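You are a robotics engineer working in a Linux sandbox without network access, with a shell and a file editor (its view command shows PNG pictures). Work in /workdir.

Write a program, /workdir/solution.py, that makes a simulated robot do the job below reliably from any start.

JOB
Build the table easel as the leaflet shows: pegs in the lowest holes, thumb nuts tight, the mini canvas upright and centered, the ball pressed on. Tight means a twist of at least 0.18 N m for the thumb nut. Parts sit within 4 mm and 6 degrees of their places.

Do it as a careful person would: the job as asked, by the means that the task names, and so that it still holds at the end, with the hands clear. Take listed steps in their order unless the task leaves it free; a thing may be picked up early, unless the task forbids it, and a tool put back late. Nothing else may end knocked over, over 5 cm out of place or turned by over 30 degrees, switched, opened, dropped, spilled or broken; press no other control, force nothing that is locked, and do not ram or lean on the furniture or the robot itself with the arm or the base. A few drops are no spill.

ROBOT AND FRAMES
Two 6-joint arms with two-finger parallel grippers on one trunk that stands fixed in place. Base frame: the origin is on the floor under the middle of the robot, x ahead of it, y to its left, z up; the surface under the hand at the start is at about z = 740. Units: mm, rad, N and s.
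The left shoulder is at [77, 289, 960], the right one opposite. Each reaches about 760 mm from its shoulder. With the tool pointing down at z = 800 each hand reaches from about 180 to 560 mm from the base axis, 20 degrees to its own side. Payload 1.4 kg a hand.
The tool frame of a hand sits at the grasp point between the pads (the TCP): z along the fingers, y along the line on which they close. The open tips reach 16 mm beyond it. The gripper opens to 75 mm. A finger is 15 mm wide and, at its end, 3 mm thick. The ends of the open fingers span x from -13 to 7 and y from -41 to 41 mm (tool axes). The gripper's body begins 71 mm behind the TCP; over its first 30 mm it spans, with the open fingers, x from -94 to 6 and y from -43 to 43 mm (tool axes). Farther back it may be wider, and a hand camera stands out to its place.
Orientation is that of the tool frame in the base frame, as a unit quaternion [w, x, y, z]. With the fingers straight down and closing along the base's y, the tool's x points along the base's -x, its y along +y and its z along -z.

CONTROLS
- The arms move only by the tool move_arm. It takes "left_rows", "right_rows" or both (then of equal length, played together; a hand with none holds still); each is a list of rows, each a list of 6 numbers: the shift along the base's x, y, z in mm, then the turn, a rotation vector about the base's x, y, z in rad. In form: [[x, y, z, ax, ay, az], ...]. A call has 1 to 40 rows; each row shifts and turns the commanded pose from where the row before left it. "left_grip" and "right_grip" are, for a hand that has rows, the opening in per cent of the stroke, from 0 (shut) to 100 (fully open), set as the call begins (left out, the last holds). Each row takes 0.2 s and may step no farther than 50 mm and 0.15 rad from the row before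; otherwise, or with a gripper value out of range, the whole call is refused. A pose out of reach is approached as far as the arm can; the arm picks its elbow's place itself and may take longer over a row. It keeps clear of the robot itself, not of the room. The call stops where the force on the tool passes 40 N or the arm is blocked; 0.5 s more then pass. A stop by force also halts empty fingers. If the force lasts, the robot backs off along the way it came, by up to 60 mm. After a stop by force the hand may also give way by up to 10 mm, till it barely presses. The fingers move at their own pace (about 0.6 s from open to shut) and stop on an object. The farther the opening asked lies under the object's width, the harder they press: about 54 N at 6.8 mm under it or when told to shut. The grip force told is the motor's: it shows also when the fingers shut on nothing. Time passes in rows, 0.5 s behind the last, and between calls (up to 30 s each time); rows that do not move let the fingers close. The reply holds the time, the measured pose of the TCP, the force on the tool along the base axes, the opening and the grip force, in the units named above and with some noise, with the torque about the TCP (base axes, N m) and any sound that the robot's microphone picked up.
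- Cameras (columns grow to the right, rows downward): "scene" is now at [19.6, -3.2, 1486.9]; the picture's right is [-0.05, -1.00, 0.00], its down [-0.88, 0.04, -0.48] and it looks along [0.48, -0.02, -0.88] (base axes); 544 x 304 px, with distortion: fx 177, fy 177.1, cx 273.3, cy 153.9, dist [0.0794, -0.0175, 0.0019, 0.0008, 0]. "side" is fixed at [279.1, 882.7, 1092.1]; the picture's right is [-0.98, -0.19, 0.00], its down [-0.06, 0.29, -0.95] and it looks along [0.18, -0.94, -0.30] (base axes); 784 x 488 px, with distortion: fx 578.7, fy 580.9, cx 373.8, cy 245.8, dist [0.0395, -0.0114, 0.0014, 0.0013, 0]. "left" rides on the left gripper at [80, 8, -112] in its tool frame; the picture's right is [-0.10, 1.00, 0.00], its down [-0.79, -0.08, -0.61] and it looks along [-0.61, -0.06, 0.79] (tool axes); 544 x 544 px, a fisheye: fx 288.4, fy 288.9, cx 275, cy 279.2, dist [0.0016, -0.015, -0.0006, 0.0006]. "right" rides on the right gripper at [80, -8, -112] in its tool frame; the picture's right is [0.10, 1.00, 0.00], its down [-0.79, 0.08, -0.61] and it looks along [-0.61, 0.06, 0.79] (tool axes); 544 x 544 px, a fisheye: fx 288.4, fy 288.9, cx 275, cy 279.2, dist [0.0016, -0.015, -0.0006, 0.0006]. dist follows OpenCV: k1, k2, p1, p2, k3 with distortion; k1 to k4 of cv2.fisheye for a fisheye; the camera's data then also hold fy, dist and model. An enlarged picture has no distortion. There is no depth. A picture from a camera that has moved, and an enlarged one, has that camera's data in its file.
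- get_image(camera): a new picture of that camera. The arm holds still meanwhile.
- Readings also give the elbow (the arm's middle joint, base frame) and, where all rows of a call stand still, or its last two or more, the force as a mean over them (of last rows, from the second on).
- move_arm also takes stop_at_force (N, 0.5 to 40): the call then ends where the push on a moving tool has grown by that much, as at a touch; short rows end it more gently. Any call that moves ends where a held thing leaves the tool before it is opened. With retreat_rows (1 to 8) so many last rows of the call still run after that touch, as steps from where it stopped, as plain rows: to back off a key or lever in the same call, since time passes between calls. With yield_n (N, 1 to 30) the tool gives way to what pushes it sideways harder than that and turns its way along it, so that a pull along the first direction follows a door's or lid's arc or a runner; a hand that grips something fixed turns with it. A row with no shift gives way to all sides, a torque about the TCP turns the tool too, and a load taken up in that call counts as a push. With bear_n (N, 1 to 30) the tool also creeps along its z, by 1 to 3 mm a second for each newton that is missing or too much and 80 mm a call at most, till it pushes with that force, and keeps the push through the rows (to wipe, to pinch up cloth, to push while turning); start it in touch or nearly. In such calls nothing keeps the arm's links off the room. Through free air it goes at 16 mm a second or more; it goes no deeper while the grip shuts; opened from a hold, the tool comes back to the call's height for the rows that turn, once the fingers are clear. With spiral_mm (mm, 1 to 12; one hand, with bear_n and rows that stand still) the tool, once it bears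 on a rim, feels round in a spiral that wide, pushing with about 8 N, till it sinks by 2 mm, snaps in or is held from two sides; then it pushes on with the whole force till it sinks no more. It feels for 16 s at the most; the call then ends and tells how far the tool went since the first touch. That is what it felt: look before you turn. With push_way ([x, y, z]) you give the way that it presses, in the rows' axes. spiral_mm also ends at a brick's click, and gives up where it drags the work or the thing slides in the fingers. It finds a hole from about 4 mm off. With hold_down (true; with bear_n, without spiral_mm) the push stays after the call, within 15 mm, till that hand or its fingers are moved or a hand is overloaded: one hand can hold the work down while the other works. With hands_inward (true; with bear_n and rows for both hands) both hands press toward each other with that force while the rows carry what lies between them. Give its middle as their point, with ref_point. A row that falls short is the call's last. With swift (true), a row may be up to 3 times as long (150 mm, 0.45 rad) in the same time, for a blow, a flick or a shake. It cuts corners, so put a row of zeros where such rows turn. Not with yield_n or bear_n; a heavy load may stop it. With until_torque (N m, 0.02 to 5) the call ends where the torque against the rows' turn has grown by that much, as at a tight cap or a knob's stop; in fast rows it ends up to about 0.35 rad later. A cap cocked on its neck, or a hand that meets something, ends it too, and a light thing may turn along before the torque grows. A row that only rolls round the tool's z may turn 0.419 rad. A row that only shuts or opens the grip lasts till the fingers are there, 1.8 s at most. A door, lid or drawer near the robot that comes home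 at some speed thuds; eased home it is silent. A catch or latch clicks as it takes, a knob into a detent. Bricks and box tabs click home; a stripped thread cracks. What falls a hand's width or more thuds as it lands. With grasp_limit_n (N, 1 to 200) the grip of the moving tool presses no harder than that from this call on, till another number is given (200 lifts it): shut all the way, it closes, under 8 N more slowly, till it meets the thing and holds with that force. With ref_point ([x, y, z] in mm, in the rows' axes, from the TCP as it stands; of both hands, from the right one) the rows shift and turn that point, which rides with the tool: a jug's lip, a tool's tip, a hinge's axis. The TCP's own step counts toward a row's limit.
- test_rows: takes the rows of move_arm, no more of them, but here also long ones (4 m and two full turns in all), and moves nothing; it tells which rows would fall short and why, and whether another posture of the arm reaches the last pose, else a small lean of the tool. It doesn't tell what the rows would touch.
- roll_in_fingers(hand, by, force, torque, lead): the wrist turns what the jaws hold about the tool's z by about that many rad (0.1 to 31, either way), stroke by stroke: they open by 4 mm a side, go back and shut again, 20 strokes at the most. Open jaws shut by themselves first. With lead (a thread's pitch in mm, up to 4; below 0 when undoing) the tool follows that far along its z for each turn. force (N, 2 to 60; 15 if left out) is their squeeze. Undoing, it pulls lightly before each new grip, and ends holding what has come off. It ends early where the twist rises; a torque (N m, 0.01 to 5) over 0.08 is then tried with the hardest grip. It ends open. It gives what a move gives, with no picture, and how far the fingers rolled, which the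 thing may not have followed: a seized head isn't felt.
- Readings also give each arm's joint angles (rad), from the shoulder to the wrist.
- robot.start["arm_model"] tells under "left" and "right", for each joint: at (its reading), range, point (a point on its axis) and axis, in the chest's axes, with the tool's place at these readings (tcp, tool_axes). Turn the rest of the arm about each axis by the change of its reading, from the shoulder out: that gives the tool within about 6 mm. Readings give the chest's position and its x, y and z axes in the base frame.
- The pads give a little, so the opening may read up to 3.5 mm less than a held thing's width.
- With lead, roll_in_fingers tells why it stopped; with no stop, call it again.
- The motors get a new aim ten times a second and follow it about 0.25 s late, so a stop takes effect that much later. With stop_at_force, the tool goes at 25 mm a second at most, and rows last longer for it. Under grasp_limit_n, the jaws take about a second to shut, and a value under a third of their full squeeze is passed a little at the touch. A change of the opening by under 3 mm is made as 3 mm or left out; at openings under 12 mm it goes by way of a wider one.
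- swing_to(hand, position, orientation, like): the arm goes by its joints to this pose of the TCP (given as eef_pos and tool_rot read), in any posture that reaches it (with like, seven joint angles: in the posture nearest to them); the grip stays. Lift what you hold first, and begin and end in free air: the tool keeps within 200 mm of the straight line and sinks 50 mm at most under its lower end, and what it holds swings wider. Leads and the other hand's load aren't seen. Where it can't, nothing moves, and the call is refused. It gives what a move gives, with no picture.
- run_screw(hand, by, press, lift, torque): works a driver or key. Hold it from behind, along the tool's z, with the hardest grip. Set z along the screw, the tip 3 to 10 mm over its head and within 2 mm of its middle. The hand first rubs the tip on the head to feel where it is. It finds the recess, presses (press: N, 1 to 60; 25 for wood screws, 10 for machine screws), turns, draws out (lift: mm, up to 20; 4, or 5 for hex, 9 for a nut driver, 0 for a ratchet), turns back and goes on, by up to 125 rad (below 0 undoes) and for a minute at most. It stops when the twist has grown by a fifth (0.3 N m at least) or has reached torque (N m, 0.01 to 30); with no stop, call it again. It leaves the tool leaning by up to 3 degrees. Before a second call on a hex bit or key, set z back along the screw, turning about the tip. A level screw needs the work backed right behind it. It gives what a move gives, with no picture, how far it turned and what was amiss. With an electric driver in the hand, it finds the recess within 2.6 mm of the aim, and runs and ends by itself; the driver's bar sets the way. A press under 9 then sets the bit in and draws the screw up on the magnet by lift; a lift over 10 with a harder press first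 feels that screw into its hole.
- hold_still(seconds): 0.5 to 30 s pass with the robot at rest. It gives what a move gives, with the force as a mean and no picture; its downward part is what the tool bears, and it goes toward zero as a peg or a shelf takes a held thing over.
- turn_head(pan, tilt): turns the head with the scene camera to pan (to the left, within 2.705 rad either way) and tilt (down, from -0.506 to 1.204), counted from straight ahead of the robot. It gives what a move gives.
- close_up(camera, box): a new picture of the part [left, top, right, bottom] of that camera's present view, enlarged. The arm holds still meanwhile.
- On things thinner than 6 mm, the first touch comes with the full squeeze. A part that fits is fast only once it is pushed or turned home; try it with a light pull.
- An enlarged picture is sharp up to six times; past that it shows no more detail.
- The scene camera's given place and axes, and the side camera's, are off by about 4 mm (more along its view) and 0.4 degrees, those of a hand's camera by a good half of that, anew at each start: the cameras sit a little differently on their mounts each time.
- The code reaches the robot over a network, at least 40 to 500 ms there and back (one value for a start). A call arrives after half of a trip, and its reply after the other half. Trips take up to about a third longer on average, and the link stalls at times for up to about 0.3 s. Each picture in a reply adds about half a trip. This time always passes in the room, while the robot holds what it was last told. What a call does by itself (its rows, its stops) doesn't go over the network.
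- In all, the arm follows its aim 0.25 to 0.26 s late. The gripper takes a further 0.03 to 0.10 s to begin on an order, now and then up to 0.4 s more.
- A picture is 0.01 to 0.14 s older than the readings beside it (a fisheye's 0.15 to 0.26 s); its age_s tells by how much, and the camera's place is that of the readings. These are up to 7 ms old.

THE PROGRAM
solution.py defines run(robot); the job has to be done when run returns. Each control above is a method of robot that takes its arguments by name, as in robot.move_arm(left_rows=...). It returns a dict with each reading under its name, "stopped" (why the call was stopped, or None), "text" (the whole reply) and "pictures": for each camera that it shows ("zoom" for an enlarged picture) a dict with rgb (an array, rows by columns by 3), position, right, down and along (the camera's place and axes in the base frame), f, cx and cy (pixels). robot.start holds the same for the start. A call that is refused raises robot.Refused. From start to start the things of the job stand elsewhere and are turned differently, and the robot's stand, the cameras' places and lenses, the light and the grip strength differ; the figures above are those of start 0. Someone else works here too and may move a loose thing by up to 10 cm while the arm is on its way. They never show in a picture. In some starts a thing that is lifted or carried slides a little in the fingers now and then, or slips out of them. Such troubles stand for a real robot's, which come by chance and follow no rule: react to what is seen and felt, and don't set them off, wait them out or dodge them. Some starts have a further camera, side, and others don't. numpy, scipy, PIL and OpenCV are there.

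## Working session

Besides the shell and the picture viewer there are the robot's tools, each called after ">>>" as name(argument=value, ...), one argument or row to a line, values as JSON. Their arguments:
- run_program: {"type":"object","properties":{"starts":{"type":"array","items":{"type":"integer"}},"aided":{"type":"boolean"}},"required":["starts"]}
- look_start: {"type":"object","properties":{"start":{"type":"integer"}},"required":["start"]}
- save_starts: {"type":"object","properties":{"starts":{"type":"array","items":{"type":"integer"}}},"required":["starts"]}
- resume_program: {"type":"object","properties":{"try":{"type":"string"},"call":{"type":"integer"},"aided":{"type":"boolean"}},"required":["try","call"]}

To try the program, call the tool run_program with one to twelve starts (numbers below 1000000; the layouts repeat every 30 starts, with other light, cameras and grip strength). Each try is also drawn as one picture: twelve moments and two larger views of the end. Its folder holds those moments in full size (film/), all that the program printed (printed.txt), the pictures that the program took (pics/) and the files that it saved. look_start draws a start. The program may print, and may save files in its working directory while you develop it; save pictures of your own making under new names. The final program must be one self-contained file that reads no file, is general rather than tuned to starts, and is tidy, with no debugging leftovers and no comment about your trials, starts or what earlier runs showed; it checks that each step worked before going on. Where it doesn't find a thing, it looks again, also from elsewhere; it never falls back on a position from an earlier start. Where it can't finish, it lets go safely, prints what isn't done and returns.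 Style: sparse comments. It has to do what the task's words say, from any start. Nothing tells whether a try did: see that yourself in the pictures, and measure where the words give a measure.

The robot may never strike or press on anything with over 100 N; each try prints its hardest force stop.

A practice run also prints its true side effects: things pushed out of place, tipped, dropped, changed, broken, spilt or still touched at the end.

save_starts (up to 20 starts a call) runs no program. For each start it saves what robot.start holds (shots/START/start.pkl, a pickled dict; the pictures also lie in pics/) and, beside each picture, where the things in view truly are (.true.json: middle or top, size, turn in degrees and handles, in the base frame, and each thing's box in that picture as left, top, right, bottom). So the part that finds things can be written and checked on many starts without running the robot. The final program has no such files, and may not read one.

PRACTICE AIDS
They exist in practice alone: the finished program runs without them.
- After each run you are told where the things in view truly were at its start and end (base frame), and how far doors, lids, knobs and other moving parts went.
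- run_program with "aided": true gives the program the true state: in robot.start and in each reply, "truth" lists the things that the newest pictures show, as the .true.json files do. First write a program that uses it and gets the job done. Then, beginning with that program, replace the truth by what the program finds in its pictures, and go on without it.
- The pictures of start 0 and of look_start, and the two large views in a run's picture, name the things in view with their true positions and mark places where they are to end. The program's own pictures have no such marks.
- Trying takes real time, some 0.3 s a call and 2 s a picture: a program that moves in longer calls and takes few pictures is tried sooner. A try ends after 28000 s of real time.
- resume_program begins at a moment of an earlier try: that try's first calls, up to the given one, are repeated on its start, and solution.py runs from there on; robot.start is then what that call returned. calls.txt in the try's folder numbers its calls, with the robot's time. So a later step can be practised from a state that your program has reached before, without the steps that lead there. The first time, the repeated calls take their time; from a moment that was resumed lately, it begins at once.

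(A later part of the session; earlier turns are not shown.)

```bash
cd /workdir; cat src/k_handle.py
```

```text
# ---------------------------------------------------------------- taking and putting down

NEVER = 1e3
HOVER = 50.0


def strain(value, ample, least):
    """A cost that grows as a margin shrinks from ample to least."""
    return np.where(value < least, NEVER, 4 * (np.maximum(0, ample - value) / (ample - least)) ** 2)


def skew_of(coming, shut):
    return np.arccos(np.clip((coming[..., :3, 1] * shut[..., :3, 1]).sum(-1), -1, 1))


def opening(coming, shut, width):
    return np.minimum(75.0, width + 15 + 8 * np.round(5 * skew_of(coming, shut)))


def holds(arm):
    return abs(arm.gap + 1 - arm.held.width) < 3.5


class Plan:
    def __init__(self, cost, arm, coming, shut, width, goal):
        self.cost, self.arm, self.coming, self.shut, self.width, self.goal = cost, arm, coming, shut, width, goal
        self.gap = float(opening(coming, shut, width))


class Handler(Surveyor):
    def reach_cost(self, arm, T):
        """The cost of runs of tool poses (last axis but two) for the arm's joints."""
        q, room = arm.joints(T)
        jump = np.abs(np.diff(q, axis=-2)).max((-1, -2)) > 0.9
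        return strain(room.min(-1), 0.25, 0.03) + NEVER * jump

    def room_cost(self, arm, T, gaps, bodies, least=1):
        """The cost of runs of tool poses for what they pass close to."""
        cost = np.zeros(len(T))
        for gap in np.unique(gaps):
            runs = T[gaps == gap]
            flat = runs.reshape(-1, 4, 4)
            clear = np.minimum(hand_gaps(flat, gap, bodies + [PLATFORM], 5),
                               Space(arm, None, bodies, gap).limbs(arm.joints(flat)[0]) + 4)
            cost[gaps == gap] = strain(clear.reshape(len(runs), -1).min(1), 7, least)
        return cost

    def approach(self, T):
        """Tool poses on the way down to grips T."""
        away = -0.6 * T[..., :3, 2] + 0.4 * EZ
        return np.stack([moved(T, away * s) for s in (0, 20, HOVER)], -3)

    def pick_costs(self, arm, thing, coming, gaps, cost, bodies=None):
        """What grips cost for taking a part; those that can't beat the best found count as impossible."""
        T, found = thing.world(), np.full(len(cost), NEVER)
        runs = self.approach(T @ coming)
        cost = cost + self.reach_cost(arm, runs)
        for failed in self.failed_grips:
            d = gap_between(failed, runs[:, 0])
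            cost += 5 * ((norm(d[:, :3], axis=1) < 25) & (norm(d[:, 3:], axis=1) < 0.4))
        bodies = [t for t in bodies or self.things if t is not thing] + self.fixtures
        order = np.argsort(cost)[:(cost < NEVER).sum()]
        for k in np.split(order, range(120, len(order), 120)):
            if not k.size or found.min() < cost[k[0]] + 1:
                break
            found[k] = cost[k] + self.room_cost(arm, runs[k], gaps[k], bodies)
            wide = gaps[k].min() if thing.kind == "base" else 75
            found[k] += strain(hand_gaps(runs[k, 0], wide, [Node(T, shape=thing.shape)], NEVER), 4, 0)
            for step, beyond in ((1, 20), (2, HOVER)):
                sight_line = np.linspace(arm.lens.T[:3, 3], beyond * EZ, 16)
                found[k] += 7 * (cloud_gaps(sight_line, np.zeros(16), runs[k, step], bodies + [PLATFORM]) < 2)
        return found

    def taking_cost(self, thing, bodies=None):
        coming, shut, width, dislike = grips_for(thing, True)
        return min(self.pick_costs(arm, thing, coming, opening(coming, shut, width), dislike, bodies).min()
                   for arm in self.arms)

    def spots(self, thing, T=None):
        """Free places on the table and how cramped they are, with the part lying as it does now or as at T."""
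        T = thing.world() if T is None else T
        T = moved(T, -apply(T, thing.shape.centre) * (1, 1, 0))
        bodies = [t for t in self.things if t is not thing] + self.fixtures + self.reserved
        spots, clear = np.zeros((0, 4, 4)), np.zeros(0)
        for _ in range(12):
            places = self.rng.uniform((self.edge + 30, -450, 0), (600, 560, 2 * math.pi), (600, 3))
            more = np.array([shift(x, y) @ turn(EZ, a) @ T for x, y, a in places])
            covered = apply(more, CLOUDS[thing.kind][::4])
            border = np.c_[covered[..., :2].min(1) - (self.edge, self.ends[0]), self.ends[1] - covered[..., 1].max(1)]
            more = more[border.min(1) > (70 if thing.kind in ("peg", "ball") else 10)]
            gaps = part_gaps(thing.kind, more, bodies, table=False)
            spots, clear = np.concatenate([spots, more[gaps > 10]]), np.r_[clear, gaps[gaps > 10]]
            if len(spots) > 200:
                break
        if not len(spots):
            raise Trouble(f"there is no room to put the {thing.kind} down")
        return spots, strain(clear, FAR, 10) / 2

    def look_at(self, arm, thing, reach, either_way=False):
        """Finds a lying part exactly; with either_way it may also lie end for end."""
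        T, centre = thing.world(), middle(thing)
        view = arm.snap(centre + (thing.shape.radius + reach + 8) * OCTAHEDRON)
        rivals = [T, shift(*centre) @ turn(EZ, math.pi) @ shift(*-centre) @ T][:1 + either_way]
        likeness = []
        for rival in rivals + [None]:
            if rival is None:
                best = int(np.argmax(likeness))
                if best == len(rivals) - 1:
                    break
            arm.loosen()
            start = rivals[best] if rival is None else rival
            thing.put(start, play=lying_play(start, reach / 3, reach * 15 / thing.shape.radius + 1))
            self.fit([view], [thing], reach, 2)
            fit = self.fit([view], [thing], 4, 2)
            likeness.append(fit.likeness(thing) + 0.02 * (rival is T))
        log("look", thing.kind, round(fit.quality(thing), 2), np.round(likeness, 2), thing.play @ thing.x / MM_DEG, arm.tool.play @ arm.tool.x / MM_DEG)
        if fit.quality(thing) < 0.55:
            show(fit, [view])
            thing.put(T).doubted = True
            raise Trouble(f"the {thing.kind} isn't where it was")
        fit.keep(thing)
        arm.learn(fit)
        if best:
            raise Trouble(f"the {thing.kind} lies the other way round")

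    def find_hold(self, arm):
        """Finds how the part sits in the fingers, and tells whether it could be made out."""
        thing, before, found = arm.held, arm.held.local(), []
        if arm.gap < 2:
            raise Trouble(f"the {thing.kind} has slipped from the fingers")
        if not holds(arm):
            return False
        view = arm.snap(apply(arm.T, (10, 0, 10) + min(thing.shape.radius + 25, 110) * OCTAHEDRON))
        arm.tool.loosen()
        for slip in (2, 7, 16):
            self.hold(arm, before, slip)
            self.fit([view], [thing], 3 * slip, 2)
            quality = self.fit([view], [thing], 3, 2).quality(thing)
            log("hold", thing.kind, round(quality, 2), thing.play @ thing.x / MM_DEG, arm.gap)
            if quality > 0.53:
                found.append((quality - 0.005 * slip, thing.local()))
            if quality > 0.7:
                break
        thing.put(max(found, key=lambda f: f[0], default=(0, before))[1], arm.tool)
        return bool(found)

    def check_hold(self, arm):
        if not self.find_hold(arm):
            raise Trouble(f"the {arm.held.kind} isn't in the fingers as it should be")

    def hold(self, arm, seen, slip=2.0, lengthwise=0.0):
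        """Hangs the held part on the tool near where it was seen: it may slide between the pads but hardly tip."""
        thing, pad = arm.held, shift(z=PAD)
        slid = gap_between(pad, seen @ thing.grip @ pad) * (1, 0, 1, 0, 1, 0)
        shut = thing.grip @ pad @ inv(stepped(pad, slid))
        play = np.kron(np.eye(2), shut[:3, :3]) * (slip, 0.4, slip, 1.2, 1.5 * slip, 1.2) * MM_DEG
        play = np.c_[play, lengthwise * np.eye(6)[0]]
        thing.put(inv(shut), arm.tool).loosen(play, apply(shut, (0, 0, PAD))).start_at(seen)

    def pick(self, thing, plan):
        arm = plan.arm
        if thing.kind == "peg" and abs((thing.world() @ plan.coming)[2, 1]) > 0.15:
            # Leaning fingers come in narrow, or the lower one meets the table before the upper one is round the peg.
            plan.gap = plan.width + 10
        self.park(self.other(arm))
        self.failed_grips.append(thing.world() @ plan.coming)
        self.go(arm, arm.joints(self.approach(thing.world() @ plan.coming)[-1])[0], plan.gap)
        self.look_at(arm, thing, 14, thing.kind in ("mast", "upright", "ledge", "clamp", "peg"))
        arm.slide(self.approach(thing.world() @ plan.coming)[1], trust=0.4)
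        self.look_at(arm, thing, 5)
        arm.slide(thing.world() @ plan.coming, 6, stop_at_force=14)
        log("at grip", gap_between(thing.world() @ plan.coming, arm.T) / MM_DEG, arm.stopped, arm.force)
        if norm(gap_between(thing.world() @ plan.coming, arm.T)[:3]) > 7:
            raise Trouble(f"the fingers don't get down to the {thing.kind}")
        thing.taken_from = thing.world()
        if thing.kind == "canvas":
            self.unrack(thing, plan)
        else:
            self.close_on(thing, plan)
            arm.slide(moved(arm.T, 22 * EZ), 8)
        if self.find_hold(arm):
            self.failed_grips.pop()

    def close_on(self, thing, plan):
        arm = plan.arm
        arm.set_gap(0)
        log("shut", arm.gap, plan.width, arm.force)
        if abs(arm.gap + 1 - plan.width) > 3.5:
            arm.set_gap(plan.gap)
            raise Trouble(f"the fingers missed the {thing.kind}")
        arm.held, thing.grip, thing.width = thing.put(inv(plan.shut), arm.tool), plan.shut, plan.width

    def unrack(self, thing, plan):
        """Tips the canvas flat between the pads, and draws it near enough to lift it straight out of its holder."""
        def first_in_reach(poses, rise):
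            runs = np.array([[P @ shift(z=z) @ plan.shut for z in (0, rise)] for P in poses])
            return poses[np.minimum(arm.joints(runs)[1].min(1), 0.1).argmax()]

        arm, T, far = plan.arm, thing.world(), np.sign(plan.coming[1, 2].round(2))
        holder, edge = self.of_kind("holder")[0], shift(0, -35 * far, -6)
        tipped = first_in_reach([T @ edge @ turn(EX, far * a * DEG) @ inv(edge) for a in range(30)], 0)
        drawn = first_in_reach([T @ shift(y=-far * s) for s in range(0, 160, 4)], 42)
        log("UNRACK", far, gap_between(T, tipped) / MM_DEG, gap_between(T, drawn)[:3])
        arm.slide(tipped @ plan.shut, 6)
        self.close_on(thing, plan)
        if self.holder_home is None:
            self.holder_home = holder.world()
        holder.put(drawn @ inv(T) @ holder.world())
        for step in (shift(0, -6 * far, 2), shift(z=2), shift(z=42)):
            arm.slide(drawn @ step @ plan.shut, 6, trust=0)

    def lane(self):
        """The strip of table over which the canvas may have to be drawn."""
        T = self.of_kind("holder")[0].world()
        y = min(apply(inv(T), self.shoulders()), key=norm)[1]
        return Node(T, shape=Shape(GREY).box((-118, 118), (0, np.sign(y) * max(45, abs(y) - 475)), (0, 60)).done())

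    def restore_holder(self):
        """Pushes the canvas holder back to where it stood, with the tips of the open fingers."""
        if self.holder_home is None:
            return
        holder, home = self.of_kind("holder")[0], self.holder_home
        for _ in range(3):
            if holder.world()[:3, 0] @ home[:3, 0] < 0:
                holder.put(holder.world() @ turn(EZ, math.pi))
            d = gap_between(holder.world(), home)
            log("HOLDER", d / MM_DEG)
            if norm(d[:2]) < 22 and abs(d[5]) < 15 * DEG:
                return
            way = np.sign(d[:3] @ home[:3, 1]) * EY
            tips = np.array([frame(-41 * way + 14 * EZ, rot(np.cross(way, EZ) * a * DEG) @ -EZ, k * EX) @ shift(z=-16)
                             for a in (20, 30, 40, 48) for k in (-1, 1)])
            above = shift(*(40 * EZ - 15 * way))
            stops = (holder.world() @ above, *line(holder.world() @ shift(*-12 * way), home, 3))
            runs = np.stack([T @ tips for T in stops], 1)
            bodies = [t for t in self.things if t is not holder] + self.fixtures
            costs = [self.reach_cost(arm, runs) + self.room_cost(arm, runs, np.full(len(runs), 70), bodies)
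                     + strain(hand_gaps(runs[:, 1], 70, [holder]), 14, 3) for arm in self.arms]
            a, g = np.unravel_index(np.argmin(costs), np.shape(costs))
            arm = self.arms[a]
            if costs[a][g] >= NEVER:
                break
            self.park(self.other(arm))
            self.go(arm, arm.joints(runs[g, 0])[0], 70)
            self.look_at(arm, holder, 25)
            arm.slide(holder.world() @ shift(*-12 * way) @ tips[g], 8)
            arm.slide(home @ tips[g], 6, stop_at_force=18)
            holder.put(arm.T @ inv(tips[g]) @ shift(*-way * 2))
            holder.put(shift(*holder.T[:2, 3], TABLE) @ turn(EZ, yaw_of(holder.T)))
            arm.slide(holder.world() @ above @ tips[g], 8)
            self.look_at(arm, holder, 15)
        raise Trouble("the canvas holder isn't back in its place")

    def shoulders(self):
        return np.array([arm.links(arm.q)[0][0] for arm in self.arms])

    def distance(self, points):
        """How far points on the table are from the nearer arm."""
        return norm((points[..., None, :] - self.shoulders())[..., :2], axis=-1).min(-1)

    def drag_plan(self, thing):
        """Hooks shut fingertips over a part's far edge; the plan's goal is a free shift that brings the part near."""
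        T, cloud = thing.world(), apply(thing.world(), CLOUDS[thing.kind])
        top = cloud[cloud[:, 2] > cloud[:, 2].max() - 1].mean(0)
        rolls = thing.kind == "peg" and abs(T[2, 2]) < 0.5
        ways = [k * T[:3, 2] for k in (-1, 1)] if rolls else [rot(EZ * a * 15 * DEG) @ EX for a in range(24)]
        shifts = np.array([unit(way * (1, 1, 0)) * length for way in ways for length in (30, 50, 75)])
        bodies = [t for t in self.things if t is not thing] + self.fixtures
        clear = np.array([part_gaps(thing.kind, line(T, moved(T, d), 5), bodies, False) for d in shifts])
        clear = np.minimum(clear[:, -1], clear.min(1) + np.maximum(0, 8 - clear[:, 0]))
        cost, plans = self.distance(top + shifts) / 10 + strain(clear, 25, 5), []
        for arm, shoulder in zip(self.arms, self.shoulders()):
            for out in (rot(EZ * a * DEG) @ unit((top - shoulder) * (1, 1, 0)) for a in (-25, -12, 0, 12, 25)):
                probes = top - 2.5 * EZ + np.outer(np.arange(130), out)
                edge = np.flatnonzero(thing.shape.distance(apply(inv(T), probes)) < 0).max(initial=0)
                hooks = np.array([frame(top + (edge + 8) * out, math.tan(p * DEG) * out - EZ, k * EZ) @ shift(z=-16)
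                                  for p in (35, 43, 50, 55) for k in (-1, 1)])
                aligned = cost + 6 * shifts @ out / norm(shifts, axis=1)
                for d, c in sorted(zip(shifts, aligned), key=lambda s: s[1])[:4]:
                    runs = np.stack([moved(hooks, s) for s in (40 * EZ, -7 * EZ, d / 2 - 7 * EZ, d - 7 * EZ)], 1)
                    total = (c + self.reach_cost(arm, runs) + self.room_cost(arm, runs, np.zeros(len(runs)), bodies)
                             + 4 * hooks[:, 2, 2] + self.rng.uniform(0, 0.5, len(runs)))
                    hook = inv(T) @ hooks[total.argmin()]
                    plans.append(Plan(total.min(), arm, hook, hook, 0, d))
        return min(plans, key=lambda p: p.cost)

    def drag(self, thing, plan):
        arm, hook = plan.arm, moved(thing.world() @ plan.shut, -middle(thing))
        log("DRAG", thing.kind, arm.hand, middle(thing), hook[:3, 3], hook[:3, 2], plan.goal, plan.cost)
        self.park(self.other(arm))
        self.go(arm, arm.joints(moved(hook, middle(thing) + 40 * EZ))[0], 0)
        self.look_at(arm, thing, 14)
        arm.slide(moved(hook, middle(thing) + 15 * EZ), trust=0.4)
        self.look_at(arm, thing, 5)
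        low = moved(hook, middle(thing) - 12 * EZ)
        corners = (arm.T, low, moved(low, plan.goal), moved(low, plan.goal + 50 * EZ))
        arm.trace(np.concatenate([line(a, b, 12)[1:] for a, b in zip(corners, corners[1:])]), trust=0, stop_at_force=25)
        log("dragged", arm.stopped, arm.force)
        thing.put(moved(thing.world(), plan.goal)).doubted = True
        self.mistrust(thing)
        if arm.stopped:
            raise Trouble(f"the {thing.kind} can't be dragged")

    def withdraw(self, arm):
        """Backs the hand out in a straight line, as far as it takes to have room."""
        space, steps, best = self.space(arm), np.arange(0, 161, 8.0), (-NEVER, None)
        ways = [-arm.T[:3, 2], EZ, EZ - arm.T[:3, 2], *(self.rng.normal(size=(24, 3)) - arm.T[:3, 2])]
        for i, way in enumerate(map(unit, ways)):
            if i > 2 and best[0] > 12:
                break
            run = np.array([moved(arm.T, way * s) for s in steps])
            q, room = arm.joints(run)
            clear = space.gaps(q)
            fine = np.cumprod((room > 0.02) & (clear > min(2, clear[0] - 1))).astype(bool)
            merit = np.where(fine, np.minimum(clear, 22) - steps / 40 + np.minimum(steps, 32) / 8, -NEVER)
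            best = max(best, (merit.max(), run[merit.argmax()]), key=lambda b: b[0])
        if best[1] is not None:
            arm.slide(best[1], 8)

    def let_go(self, arm, parent=None, push=np.zeros(3)):
        """Takes the strain off the arm, but for a push, and opens in two steps so that nothing is sent rolling."""
        thing, T, width = arm.held, arm.held.world(), arm.gap
        arm.slide(moved(arm.T, push), rest=0, trust=0)
        for more in (5, 13):
            arm.set_gap(min(75, width + more))
        arm.held = None
        return thing.put(T if parent is None else inv(parent.world()) @ T, parent)

    def mistrust(self, thing):
        thing.fallen = True
        self.dropped.add(thing.kind)

    def put_down(self, arm, T):
        thing = arm.held
        self.go(arm, arm.joints(moved(T, 25 * EZ) @ inv(thing.local()))[0])
        if self.find_hold(arm):
            arm.slide(moved(T, 6 * EZ) @ inv(thing.local()), rest=0, trust=0.4)
        else:
            self.mistrust(thing)
        arm.slide(moved(T, -1 * EZ) @ inv(thing.local()), 3, stop_at_force=12, trust=0)
        log("put", arm.stopped, arm.force, gap_between(T, thing.world()) / MM_DEG)
        self.let_go(arm).put(T, play=lying_play(T, 3, 3))
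        self.withdraw(arm)

    def transfer_plan(self, thing, spots, spot_costs):
        """The best grip that takes a part from where it lies to one of the spots."""
        grips = grips_for(thing, True)
        usable = clears_table(spots[0] @ grips[1]) & (np.abs((spots[0] @ grips[1])[:, 2, 1]) < 0.31)
        if not usable.any():
            return None
        coming, shut, width, dislike = (values[usable] for values in grips)
        bodies, plans = [t for t in self.things if t is not thing] + self.fixtures, []
        for arm in self.arms:
            runs = self.approach(spots[:, None] @ shut)
            there = self.reach_cost(arm, runs) + spot_costs[:, None]
            at_best = self.pick_costs(arm, thing, coming, opening(coming, shut, width), dislike + there.min(0))
            total = at_best - there.min(0) + there
            s, g = np.unravel_index(np.argsort(total, axis=None)[:150], total.shape)
            s, g = s[total[s, g] < NEVER / 2], g[total[s, g] < NEVER / 2]
            cost = total[s, g] + self.room_cost(arm, runs[s, g], np.minimum(75, width[g] + 13), bodies)
            plans += [Plan(c, arm, coming[j], shut[j], width[j], spots[i]) for c, i, j in zip(cost, s, g) if c < NEVER]
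        return min(plans, key=lambda p: p.cost, default=None)

    def seat_costs(self, arm, seat, thing, shut, width, beam, least=1):
        """For each grip, the cost of the best of the seat's poses, and that pose."""
        runs, grip, which = seat.runs(shut, width)
        cost = self.reach_cost(arm, beam @ runs)
        k = cost < NEVER
        bodies = [t for t in self.things if t is not thing] + self.fixtures
        cost[k] += self.room_cost(arm, beam @ runs[k], np.minimum(75, width[grip[k]] + 10), bodies, least)
        return cost[which].min(1), seat.poses[cost[which].argmin(1)]
```

```bash
cd /workdir; cat src/j_survey.py; cat src/i_grips.py
```

```text
# ---------------------------------------------------------------- keeping track of where things are

CUBE = np.array([(x, y, z) for x in (-1, 1) for y in (-1, 1) for z in (-1, 1)], float)
STAND = SHAPES["holder"].hulls + [hull + (0, 0, 6) for hull in SHAPES["canvas"].hulls]


class Surveyor(Bench):
    def aim_head(self, pan):
        self.robot.turn_head(pan=pan, tilt=1.07)
        whole = View(self.robot.get_image(camera="scene")["pictures"]["scene"])
        uv = whole.project([(x, y, TABLE) for x in (170, 900) for y in (-560, 740)])
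        low, high = np.maximum(uv.min(0), 4), np.minimum(uv.max(0), (whole.w - 5, whole.h - 5))
        half = (high - low) / 2
        self.tiles = [[int(v) for v in np.r_[low + half * k - 4, low + half * k + half + 4]]
                      for k in ((0, 0), (0, 1), (1, 0), (1, 1))]
        self.head = Node(whole.T)

    def overview(self):
        for arm in self.arms:
            self.park(arm)
        self.overview_views = [View(self.robot.close_up(camera="scene", box=box)["pictures"]["zoom"])
                               for box in self.tiles]
        for view in self.overview_views:
            view.node = self.head
        return Plot(self.overview_views)

    def mask_room(self, plot, beyond=0):
        plot.unknown |= ((GROUND[..., 0] < self.edge - beyond) | (GROUND[..., 1] < self.ends[0])
                         | (GROUND[..., 1] > self.ends[1]))
        for body in self.fixtures + self.hands():
            plot.cover(body, 0)
        plot.unknown |= plot.outline(PLATFORM.shape.hulls[:1], np.eye(4))
        for arm in self.arms:
            balls = limb_balls(arm, *arm.links(arm.q[None])[:2])[0]
            cubes = [c + 0.7 * r * CUBE for c, r in zip(balls, LIMB_RADII) if c[2] + r < plot.eye[2]]
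            plot.unknown |= plot.outline(cubes, np.eye(4))

    def first_survey(self):
        for pan in (0, 0.2, -0.2):
            self.things, self.fixtures = [], []
            self.aim_head(pan)
            plot = self.overview()
            self.edge, *self.ends = plot.table_limits()
            self.mask_room(plot)
            self.find_stand(plot)
            self.fixtures = [body for body in [plot.leaflet()] if body]
            self.mask_room(plot)
            self.find_missing(plot)
            if self.of_kind("base") and self.of_kind("holder"):
                return
        raise Trouble("the base or the canvas holder can't be found")

    def find_stand(self, plot):
        """Finds the canvas standing in its holder."""
        found = plot.matches(STAND, shift(z=TABLE), plot.tinted[BLUE] | plot.tinted[BLACK] | plot.tinted[WHITE])
        log("stand", found and found[0][0])
        if not found or found[0][0] < 0.5:
            return False
        T = found[0][1]
        facing = np.sign((plot.eye - T[:3, 3]) @ T[:3, 1])
        face = plot.outline([np.array([(x, 9 * facing, z) for x in (-80, 80) for z in (45, 140)])], T)
        painted = (plot.tinted[BLUE] | plot.tinted[BLACK])[face].mean() > 0.4
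        T = T @ turn(EZ, math.pi * (painted == (facing > 0)))
        stand = [new_thing("holder", T, 5, 2), new_thing("canvas", T @ shift(z=6), 5, 2)]
        fit = Fit(plot.views, stand, [], 10)
        if self.things and fit.quality(stand[1]) < 0.6:
            return False
        self.things = [t for t in self.things if t.kind not in ("holder", "canvas")] + stand
        for thing in stand:
            thing.put(thing.local(), play=lying_play(T, 4, 1.5))
            plot.cover(thing, 4)
        return True

    def missing(self):
        return [kind for kind, n in KIT.items() for _ in range(n - len(self.of_kind(kind)))]

    def find_missing(self, plot):
        """The plain finds go first, so that a part isn't taken for another that is out of sight."""
        for least in (1.45, 0):
            for kind in self.missing():
                thing = plot.find(kind, self.things + self.hands(), least)
                log("found", kind, thing and middle(thing))
                if thing:
                    thing.fallen = kind in self.dropped
                    self.things.append(thing)
                    plot.cover(thing)

    def align_head(self):
        """Brings the head into line with what the hands have seen, provided that the base has stayed put."""
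        base, T, plot = self.base(), self.base().world(), self.overview()
        self.mask_room(plot)
        there, d = self.confirm(plot, [base]), gap_between(T, base.world())
        log("base stayed", there, d / MM_DEG)
        if not there or norm(d[:2]) + 100 * abs(d[5]) > 4:
            raise Trouble("the base has been moved")
        base.put(T)
        self.head.loosen([5, 5, 6, 0.6, 0.6, 0.6])
        for reach in (16, 5):
            fit = Fit(self.overview_views, self.things, [], reach, 2)
        log("head", self.head.play @ self.head.x / MM_DEG, [round(fit.quality(t), 2) for t in self.things])
        for node in fit.nodes:
            fit.keep(node)
        self.head.loosen()
        self.aligned = True

    def confirm(self, plot, group):
        """Checks that a thing, with what hangs on it, is where it was thought to be or hidden from view."""
        thing = group[0]
        if np.mean([plot.share(t, plot.unknown) for t in group]) > 0.6:
            return not thing.doubted
        for t in group[1:]:
            t.loosen()
        thing.put(thing.local(), play=lying_play(thing.local(), 4, 400 / thing.shape.radius))
        for reach in (10, 4):
            fit = Fit(plot.views, group, self.things + self.hands(), reach, 2)
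        tinted = plot.share(thing, plot.tinted[thing.shape.tint] | plot.tinted[BLACK] | plot.unknown)
        log("confirm", thing.kind, round(fit.quality(thing), 2), round(tinted, 2))
        mottled = len(group) > 1 or thing.kind == "canvas"
        good = fit.quality(thing) > (0.8 if thing.doubted else 0.62) and (tinted > 0.6 or mottled)
        thing.put(thing.local() if good else thing.T, play=lying_play(thing.T, 3, 1))
        return good

    def survey(self):
        """Looks over the table again and finds what has moved."""
        plot = self.overview()
        self.mask_room(plot)
        lying = [t for t in self.things if t.parent is None]
        if all(t in lying for t in self.of_kind("canvas")) and self.find_stand(plot):
            lying = [t for t in lying if t in self.things]
        for thing in sorted(lying, key=lambda t: -t.shape.radius):
            group = [thing] + [t for t in self.things if t.parent is thing]
            if not self.confirm(plot, group):
                if len(group) > 1 or thing.kind == "holder":
                    self.relocate(plot, group)
                else:
                    self.things.remove(thing)
                    continue
            thing.doubted = False
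            for t in group:
                plot.cover(t)
        self.find_missing(plot)
        self.search()

    def relocate(self, plot, group):
        hulls = [apply(inv(group[0].world()) @ t.world(), hull) for t in group for hull in t.shape.hulls]
        patch = np.any([plot.tinted[t.shape.tint] for t in group], 0) | plot.tinted[BLUE] * (len(group) > 10)
        found = plot.matches(hulls, shift(z=TABLE), patch)
        if found and found[0][0] > 0.5:
            group[0].put(found[0][1])
            self.confirm(plot, group)

    def search(self):
        """Looks with the hands into the places that the head can't see."""
        xs, ys = np.meshgrid(np.arange(self.edge - 30, 800, 22), np.arange(self.ends[0] + 10, self.ends[1], 22))
        ground = np.c_[xs.ravel(), ys.ravel(), np.full(xs.size, TABLE + 7)]
        bodies = self.things + self.fixtures + [PLATFORM]
        for body in self.fixtures + [PLATFORM]:
            ground = ground[body.shape.distance(apply(inv(body.world()), ground)) > 0]
        need = np.where(in_view(self.head.world(), ground, bodies + self.hands(), 0), 0.02, 1.0)
        for _ in range(8):
            if not set(self.missing()) - {"block"}:
                return
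            options = []
            for arm in self.arms:
                aims = ground[self.rng.choice(len(ground), 12, p=need / need.sum())]
                q = np.vstack([self.viewpoints(arm, aim, 120, 260, 420, 1.5)[:6] for aim in aims])
                for qi in q[self.space(arm).gaps(q) > 35] if len(q) else []:
                    C = arm.links(qi)[2] @ arm.lens.T
                    seen = in_view(C, ground, bodies + [Node(C @ inv(arm.lens.T), shape=arm.fingers.shape)], 0.7)
                    seen &= norm(ground - C[:3, 3], axis=1) < 480
                    options.append((need @ seen, arm, qi, seen))
            _, arm, q, seen = max(options, key=lambda o: o[0])
            self.go(arm, q)
            view = arm.snap()
            arm.tool.loosen()
            plot = Plot([view])
            self.mask_room(plot, 40)
            for thing in self.things:
                plot.cover(thing, 4)
            self.find_missing(plot)
            need[seen] *= 0.05
            self.park(arm)

    def new_side(self, thing, sides):
        """Takes a hand's camera to where it sees a thing from as far as may be from the sides so far, and adds that."""
        centre, others, options = middle(thing), [t for t in self.things if t is not thing] + [PLATFORM], []
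        for arm in self.arms:
            self.park(arm)
        for arm in self.arms:
            q = self.viewpoints(arm, centre, 1500, 150, 230, 1.2)[:200]
            for qi in q[self.space(arm).gaps(q) > 25] if len(q) else []:
                T = arm.links(qi)[2]
                screens = others + [Node(T, shape=arm.fingers.shape)]
                if in_view(T @ arm.lens.T, centre + 12 * OCTAHEDRON, screens, 0.7).all():
                    side = unit((T @ arm.lens.T)[:3, 3] - centre)
                    options.append((norm(side - sides, axis=1).min(), arm, qi, side))
        if not options:
            raise Trouble(f"no camera gets a view of the {thing.kind}")
        _, arm, q, side = max(options, key=lambda o: o[0])
        self.go(arm, q)
        sides.append(side)
        return arm

    def examine(self, thing):
        """Looks from several sides at a small part that has fallen, till it is plain how it has come to rest."""
        if thing.kind == "ball":
            return self.find_bore(thing)
        sides, evidence = [-EZ], 0
        rivals = [turn(EZ, a * DEG) @ T for T in resting(thing.kind) for a in range(0, 360, 30)]
        while len(sides) < 6:
            arm, centre = self.new_side(thing, sides), middle(thing)
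            view, tallies, poses = arm.snap(centre + (thing.shape.radius + 25) * OCTAHEDRON), [], []
            for T in rivals:
                arm.loosen()
                thing.put(moved(T, centre * (1, 1, 0)), play=lying_play(T, 5, 12))
                self.fit([view], [thing], 14, 2)
                fit = self.fit([view], [thing], 4, 2)
                tallies.append(fit.tally(thing) + fit.tally(thing, 26))
                poses.append(thing.world())
            found, expected = np.transpose(tallies)
            score = (2 * found - expected) / (found.max() + 8)
            evidence = evidence + score
            best = poses[evidence.argmax()]
            others = [e for e, T in zip(evidence, poses) if not alike(thing.kind, T, best)]
            log("examine", thing.kind, sides[-1], evidence.argmax(), score.reshape(-1, 12).max(1), evidence.max() - max(others))
            thing.put(best, play=lying_play(best, 3, 3))
            if score.max() < 0.3:
                thing.doubted = True
                raise Trouble(f"the {thing.kind} isn't where it was")
            if len(sides) > 2 and evidence.max() > max(others) + 0.15:
                break
        thing.fallen = False

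    def find_bore(self, ball):
        """Looks round a fallen ball for the dark spot of its hole; where none shows, the ball stands on it."""
        sides, darkest, R = [-EZ], 0.08, AS_IS
        turns = Rotation.random(6000, self.rng).as_matrix()
        ring = np.array([rot(EZ * a) @ EX for a in np.arange(12) * math.pi / 6])
        while len(sides) < 8 and darkest < 0.5:
            arm = self.new_side(ball, sides)
            view, C = arm.snap(middle(ball) + 38 * OCTAHEDRON), arm.lens.world()
            red, green, blue = cv2.GaussianBlur(view.smooth, (5, 5), 0).transpose(2, 0, 1)
            labels = ndimage.label(ndimage.binary_fill_holes((red > 1.6 * green + 6) & (green < 1.5 * blue + 10)))[0]
            areas = np.bincount(labels.ravel())[1:]
            if areas.max(initial=0) < 300:
                ball.doubted = True
                raise Trouble("the ball isn't where it was")
            patch = labels == 1 + areas.argmax()
            ray = unit(C[:3, :3] @ view.rays(np.argwhere(patch)[:, ::-1]).mean(0))
            centre, facing = C[:3, 3] + ray * (TABLE + 12.5 - C[2, 3]) / ray[2], turns[turns[:, :, 2] @ ray > 0.3]
            circles = [apply(inv(C), centre + (r * ring - 10 * EZ) @ facing.transpose(0, 2, 1)) for r in (2.5, 5.8)]
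            hole, face = (ndimage.map_coordinates(red * patch, view.pixels(c).T[::-1], order=1) + 5 for c in circles)
            contrast = np.log(np.sort(face, 0)[2] / hole.mean(0))
            log("examine ball", sides[-1], round(contrast.max(), 2), facing[contrast.argmax()][:, 2], centre)
            if contrast.max() > darkest:
                darkest, R = contrast.max(), pose(R=facing[contrast.argmax()])
            T = on_table("ball", R)
            T = moved(T, (centre - apply(T, 10 * EZ)) * (1, 1, 0))
            ball.put(T, play=lying_play(T, 3, 3))
        ball.fallen = False


def in_view(C, points, bodies, cone):
    own = apply(inv(C), points)
    depth = norm(own, axis=1)
    return (first_hit(bodies, C, own / depth[:, None])[0] > depth - 2) & (own[:, 2] > cone * depth)


# ---------------------------------------------------------------- where parts are held and where they go

PAD = 8.0
ALL_ROUND = [rot(EZ * a) @ EY for a in np.arange(12) * math.pi / 12]

# Pad point, closing direction, width and dislike, all in the part's own axes.
GRIPS = {
    "base": [(apply(BEAM, (x, 0, -9)), BEAM[:3, 1], 34, abs(x) / 30) for x in (-35, 0, 35)]
    + [((k * 94, 15, 13), EX, 22, 4) for k in (-1, 1)] + [((0, 68.5, 12), EY, 22, 4)],
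    "upright": [((0, 0, z), y, 16, (z - 72) / 60) for z in (72, 95, 125) for y in (EX, EY)],
    "peg": [((0, 0, z), y, w, dislike) for z, w, dislike in ((3, 14, 0), (6.5, 14, 0), (24, 5.5, 3.5))
            for y in ALL_ROUND[::2]] + [((0, 0, 19), EZ, 38, 3)],
    "ledge": [((x, 0, 12), EY, 56, (x / 36) ** 2) for x in (-90, -44, 0, 44, 90)]
    + [((x, 15, 10), EZ, 20, 2) for x in (-40, 0, 40)],
    "rail": [((x, 0, 8), y, w, abs(x) / 30) for x in (-55, -25, 0, 25, 55) for y, w in ((EY, 29), (EZ, 16))],
    "nut": [((0, 0, z), y, 26, (11 - z) / 2) for z in (7, 11) for y in ALL_ROUND] + [((0, 0, 7), EZ, 14, 2)],
    "mast": [((0, 0, z), y, w, abs(z - 128) / 60) for z in (128, 185, 210) for y, w in ((EX, 22), (EY, 12))],
    "canvas": [((x, 0, 133), EY, 18, abs(x) / 35) for x in (-80, -55, -33, 0, 33, 55, 80)],
    "clamp": [((0, y, 19), EX, 50, (y / 24) ** 2) for y in (-23, -12, 0, 12, 23)]
    + [((x, 0, 19), EY, 58, 1 + abs(x) / 18) for x in (-18, 0, 18)] + [((0, -12, 17), EZ, 20, 2)],
    "ball": [((0, 0, 11), y, 26, 0) for y in ALL_ROUND],
}


def clears_table(T):
    behind_tips = HAND_POINTS[:, 2] < -12
    return table_gaps(HAND_POINTS[behind_tips], HAND_RADII[behind_tips], T) > 3


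def grips_for(thing, rough):
    """Tool poses in the part's axes as the fingers come in and once they are shut, with widths and dislikes."""
    T = thing.world()
    down, found = -T[2, :3], []
    skews, pitches = [(0, 0)], np.arange(-8, 9) * 7.5
    if rough:
        pitches = np.r_[pitches, np.outer((-1, 1), (41, 47.5, 50, 52, 55)).ravel()]
        skews += [(k * a, 0) for k in (-1, 1) for a in (12, 24, 32, 40, 47)[:5 if thing.kind == "canvas" else 2]]
        skews += [(0, k * 22) for k in (-1, 1) if thing.kind != "canvas"]
    for point, y, width, dislike in GRIPS[thing.kind]:
        if abs(down @ y) > 0.3:
            continue
        z = unit(down - (down @ y) * np.asarray(y))
        for pitch in pitches * DEG:
            for k in (-1, 1):
                shut = frame(point, rot(np.asarray(y) * pitch) @ z, k * np.asarray(y))
                for lean, twist in skews:
                    if thing.kind == "peg" and (twist if width == 14 else lean):
                        continue
                    skew = pose(R=rot(np.cross(y, z) * lean * DEG) @ rot(z * twist * DEG))
                    coming = shift(*point) @ skew @ inv(shift(*point)) @ shut
                    found.append((coming, shut, width, dislike + abs(pitch) + (abs(lean) + abs(twist)) / 5))
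    if not found:
        raise Trouble(f"the {thing.kind} lies so that it can't be taken")
    coming, shut, width, dislike = (np.array(v) for v in zip(*found))
    tips = [(x, y, PAD) for x in (-6, 6) for y in (-1, 1)] * np.c_[np.ones(len(width)), width / 2 + 6,
                                                                   np.ones(len(width))][:, None]
    lowest = apply(T @ coming, tips)[..., 2].min(1) - TABLE
    back = np.maximum(0, 2 - lowest) / np.maximum(-(T @ coming)[:, 2, 2], 0.1)
    for G in (coming, shut):
        G[:, :3, 3] -= G[:, :3, 2] * (PAD + back[:, None])
    ok = (back < 9) & clears_table(T @ coming)
    return coming[ok], shut[ok], width[ok], (dislike + back / 4)[ok]


# How far beside its mouth a part still goes in, and how far it may stand out once it is home.
CAPTURE = dict(upright=1.7, peg=1.3, ledge=2, rail=1.1, nut=1, mast=2.5, canvas=1.6, clamp=2, ball=1.2)
HIGHEST = dict(upright=1.6, peg=1.9, ledge=2, rail=1.6, nut=2.5, mast=2, canvas=2.2, clamp=2.5, ball=2.5)


class Seat:
    """A part's place on the easel: its equivalent poses in the beam's axes, and the straight way in.

    mouths are the distances from the seat at which its leading point (beam axes, when seated) enters something;
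    play is how loosely it sits, about that point; tell is how far from there a camera best sees whether it is home.
    """

    def __init__(self, kind, T, turns, lead, mouths, play, travel=None, out=EZ, side=0):
        self.kind, self.lead, self.mouths, self.play = kind, np.array(lead, float), mouths, play
        self.travel, self.out, self.side, self.capture = travel or mouths[0], out, side, CAPTURE[kind]
        self.span, self.tell = 110 if kind in ("ledge", "rail", "canvas") else 0, 230 if kind == "mast" else 10
        self.details = (-SOCKET_X, SOCKET_X) if kind == "rail" else ()
        self.poses = np.array([T @ turn(EZ, 2 * math.pi * i / turns) for i in range(turns)])
        stops = np.linspace(0, self.travel + 8, max(4, int(self.travel / 22) + 1))
        self.ways = np.stack([moved(self.poses, out * s) for s in stops], 1)

    def runs(self, shut, width):
        """The different runs of the tool (beam axes) for these grips, a grip of each, and the run by grip and pose."""
        grip, way = np.indices((len(shut), len(self.poses))).reshape(2, -1)
        first, which = distinct(np.c_[(self.poses[way] @ shut[grip]).reshape(-1, 16), width[grip]])
        return self.ways[way[first]] @ shut[grip[first], None], grip[first], which.reshape(len(shut), -1)


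def easel_seats():
    hole, shoulder, stud, dowel = (z - SOCKET_DEPTH for z in (42, 148.4, 176, 256))
    ledge, rail_top, foot = hole + 7, shoulder + 16, -SOCKET_DEPTH
    sides = list(enumerate((-SOCKET_X, SOCKET_X)))
    return ([Seat("upright", shift(x, 0, foot), 2, (x, 0, foot), [SOCKET_DEPTH], (0.15, 0.15, 0.4, 0.7, 0.7, 1), side=i)
             for i, x in sides]
            + [Seat("peg", shift(x, -21.2, hole) @ turn(EX, -math.pi / 2), 36, (x, 16.8, hole), [24.8],
                    (0.3, 0.3, 1.5, 1.5, 1.5, 0), out=-EY, side=i) for i, x in sides]
            + [Seat("ledge", shift(0, -LEDGE_HOLES, ledge), 1, (0, 0, ledge), [shoulder - ledge],
                    (0.7, 0.7, 0.7, 2.5, 0.4, 0.5), stud - ledge),
               Seat("rail", shift(0, 0, shoulder), 2, (0, 0, shoulder), [stud - shoulder],
                    (1.2, 1.5, 0.4, 1, 0.3, 0.7))]
            + [Seat("nut", shift(x, 0, rail_top), 24, (x, 0, rail_top), [stud - rail_top],
                    (1, 1.5, 1.5, 1, 1, 0), side=i) for i, x in sides]
            + [Seat("mast", shift(0, 0, foot), 2, (0, 0, foot), [z - foot for z in (rail_top, ledge + 20, 0)],
                    (0.2, 0.2, 0.5, 0.6, 0.5, 0.8)),
               Seat("canvas", shift(0, -25.7, ledge + 12), 1, (0, -25.7, ledge + 12), [8], (2, 1.5, 0.6, 2, 0.3, 0.7)),
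               Seat("clamp", shift(0, -CLAMP_HOLE, ledge + 155), 1, (0, 0, ledge + 162), [dowel - 8.5 - ledge - 162, 7],
                    (1.5, 2, 1.5, 2, 1, 2), dowel - ledge - 155),
               Seat("ball", shift(0, 0, dowel - 8.5), 24, (0, 0, dowel - 8.5), [8.5], (1.5, 2, 1.5, 0, 0, 0))])


SEATS = easel_seats()
```

```bash
cd /workdir; grep -n "" runs/066_start118/log.txt | sed -n '/4h321/,/t376/p' | cut -c1-260 | head -120
```

```text
331:SAVED 4h321 call 321
332:   watch ledge 0.81 [('ledge', 0.87), ('base', 0.95), ('upright', 0.87), ('upright', 0.82), ('peg', 0.75), ('peg', 0.0)] [array([-0.49, -0.28, -0.12, -0.11,  0.1 ,  0.02]), array([ 0.01, -1.06, -0.48, -0.29,  0.27, -0.17])]
333:     shown 29
334: sight [ -0.91  -0.44 104.21   0.74  -0.3    0.13] at 99.4 [ 0.1  0.1 -0.6]
335:   watch ledge 0.84 [('ledge', 0.87), ('base', 0.95), ('upright', 0.94), ('upright', 0.81), ('peg', 0.77), ('peg', 0.0)] [array([-0.35, -0.14, -0.86, -0.31, -0.16,  0.05]), array([-0.3 , -0.47, -0.19, -0.2 ,  0.14, -0.01])]
336:     shown 30
337: sight [-0.81 -2.24 99.74  0.29  0.32  0.53] at 99.4 [-3.2 -2.9  1.4]
338:STIR
339:   watch ledge 0.88 [('ledge', 0.9), ('base', 0.93), ('upright', 0.92), ('upright', 0.82), ('peg', 0.73), ('peg', 0.0)] [array([ 0.27, -0.33,  0.28, -0.08, -0.06,  0.13]), array([ 0.06, -0.06, -0.32, -0.14,  0.03, -0.06])]
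340:     shown 31
341: sight [-0.13 -1.77 97.36 -0.72  2.07  0.79] at 99.4 [1.66 1.32 4.48]
342:   # 334 move_arm stopped in row 8 (right hand): the force on the tool changed by as much as was asked; the commanded pose now lies on the row's line, as far along as the tool got
343:   watch ledge 0.15 [('ledge', 0.19), ('base', 0.94), ('upright', 0.68), ('upright', 0.84), ('peg', 0.72), ('peg', 0.48)] [array([ 0.09, -0.11,  0.04, -0.05,  0.03,  0.04]), array([-0.13, -0.55, -0.13, -0.38,  0.17, -0.15])]
344:     shown 32
345:   watch ledge 0.17 [('ledge', 0.24), ('base', 0.94), ('upright', 0.7), ('upright', 0.9), ('peg', 0.72), ('peg', 0.42)] [array([ 0.02, -0.03,  0.01, -0.09,  0.04,  0.05]), array([-0.07, -0.36, -0.16, -0.37,  0.18, -0.15])]
346:     shown 33
347:TROUBLE the ledge can't be made out at the easel 
348:SAVED t338 call 338
349:   # 344 move_arm heard: thud, thud
350:hold ledge 0.15 [-0.61  0.24 -0.77 -0.62  0.98 -1.04] 55.4
351:hold ledge 0.57 [-1.25  0.09  1.2   0.53 11.07 -0.12] 55.4
352:hold ledge 0.86 [-0.39  0.1   0.99  0.55 11.08 -0.11] 55.4
353:put None [-2.19  0.11  0.97] [ 0.47  0.97  2.29 -0.95 -0.3  -0.31]
354:stand 0.9423583526900047
355:confirm base 0.07 0.09
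356:confirm base 0.68 0.95
357:confirm mast 0.97 0.91
358:confirm ledge 0.97 1.0
359:confirm rail 0.98 0.99
360:confirm block 0.98 1.0
361:confirm clamp 0.97 0.99
362:confirm nut 0.94 0.88
363:confirm ball 0.9 1.0
364:DIRECT ledge right 7.06 [[-0.71, 0.0, 0.71, -95.66], [0.0, 1.0, 0.0, 0.0], [-0.71, 0.0, -0.71, 17.66]]
365:STAGED False ('right', np.float64(7.06), array([ 479.31, -276.17,  740.  ]))
366:look ledge 0.93 [1.42 0.79 1.4 ] [-0.53  1.64  0.    0.    0.    0.4 ] [ 0.68 -0.01  0.65 -0.05  0.05  0.06]
367:look ledge 0.9 [1.37] [ 0.16 -0.17  0.    0.    0.   -0.03] [-0.27  0.04 -0.41  0.03  0.02 -0.04]
368:at grip [ 0.34  0.41  1.41 -0.31 -0.47  0.14] None [-1.79  0.07  1.88]
369:shut 55.4 56 [0.12 0.22 0.64]
370:hold ledge 0.89 [-0.73 -0.01 -1.02  0.51  0.33 -0.31] 55.4
371:line up [0.61]
372:hold ledge 0.92 [-0.15  0.06 -0.09  0.4   0.05 -0.36] 55.4
373:eye 642 60 2.63 218 [ 0.52 -0.47 -0.71] [ 0.5   0.84 -0.22]
374:   watch ledge 0.93 [('ledge', 0.93), ('base', 0.54), ('upright', 0.25), ('upright', 0.42), ('peg', 0.39), ('peg', 0.33)] [array([-1.05, -0.03,  0.8 ,  0.16, -0.09,  0.09]), array([ 1.4 , -0.94, -0.67, -0.43, -0.19, -0.19])]
375:     shown 34
376: sight [  5.16   0.35 148.37  -1.06  -0.59  -0.47] at 99.4 [-5.1  -2.47  0.41]
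377:SAVED 4h369 call 369
378:   watch ledge 0.18 [('ledge', 0.16), ('base', 0.51), ('upright', 0.37), ('upright', 0.34), ('peg', 0.29), ('peg', 0.38)] [array([-1.16, -0.98,  0.08, -0.17, -0.39,  0.24]), array([ 1.16, -0.17, -1.4 , -0.14,  0.15,  0.08])]
379:     shown 35
380:   watch ledge 0.15 [('ledge', 0.23), ('base', 0.56), ('upright', 0.38), ('upright', 0.33), ('peg', 0.3), ('peg', 0.39)] [array([ 0.22, -0.67, -0.04, -0.33,  0.02, -0.11]), array([-0.03,  0.44, -0.53, -0.27, -0.12,  0.42])]
381:     shown 36
382:TROUBLE the ledge can't be made out at the easel 
383:SAVED t376 call 376
```

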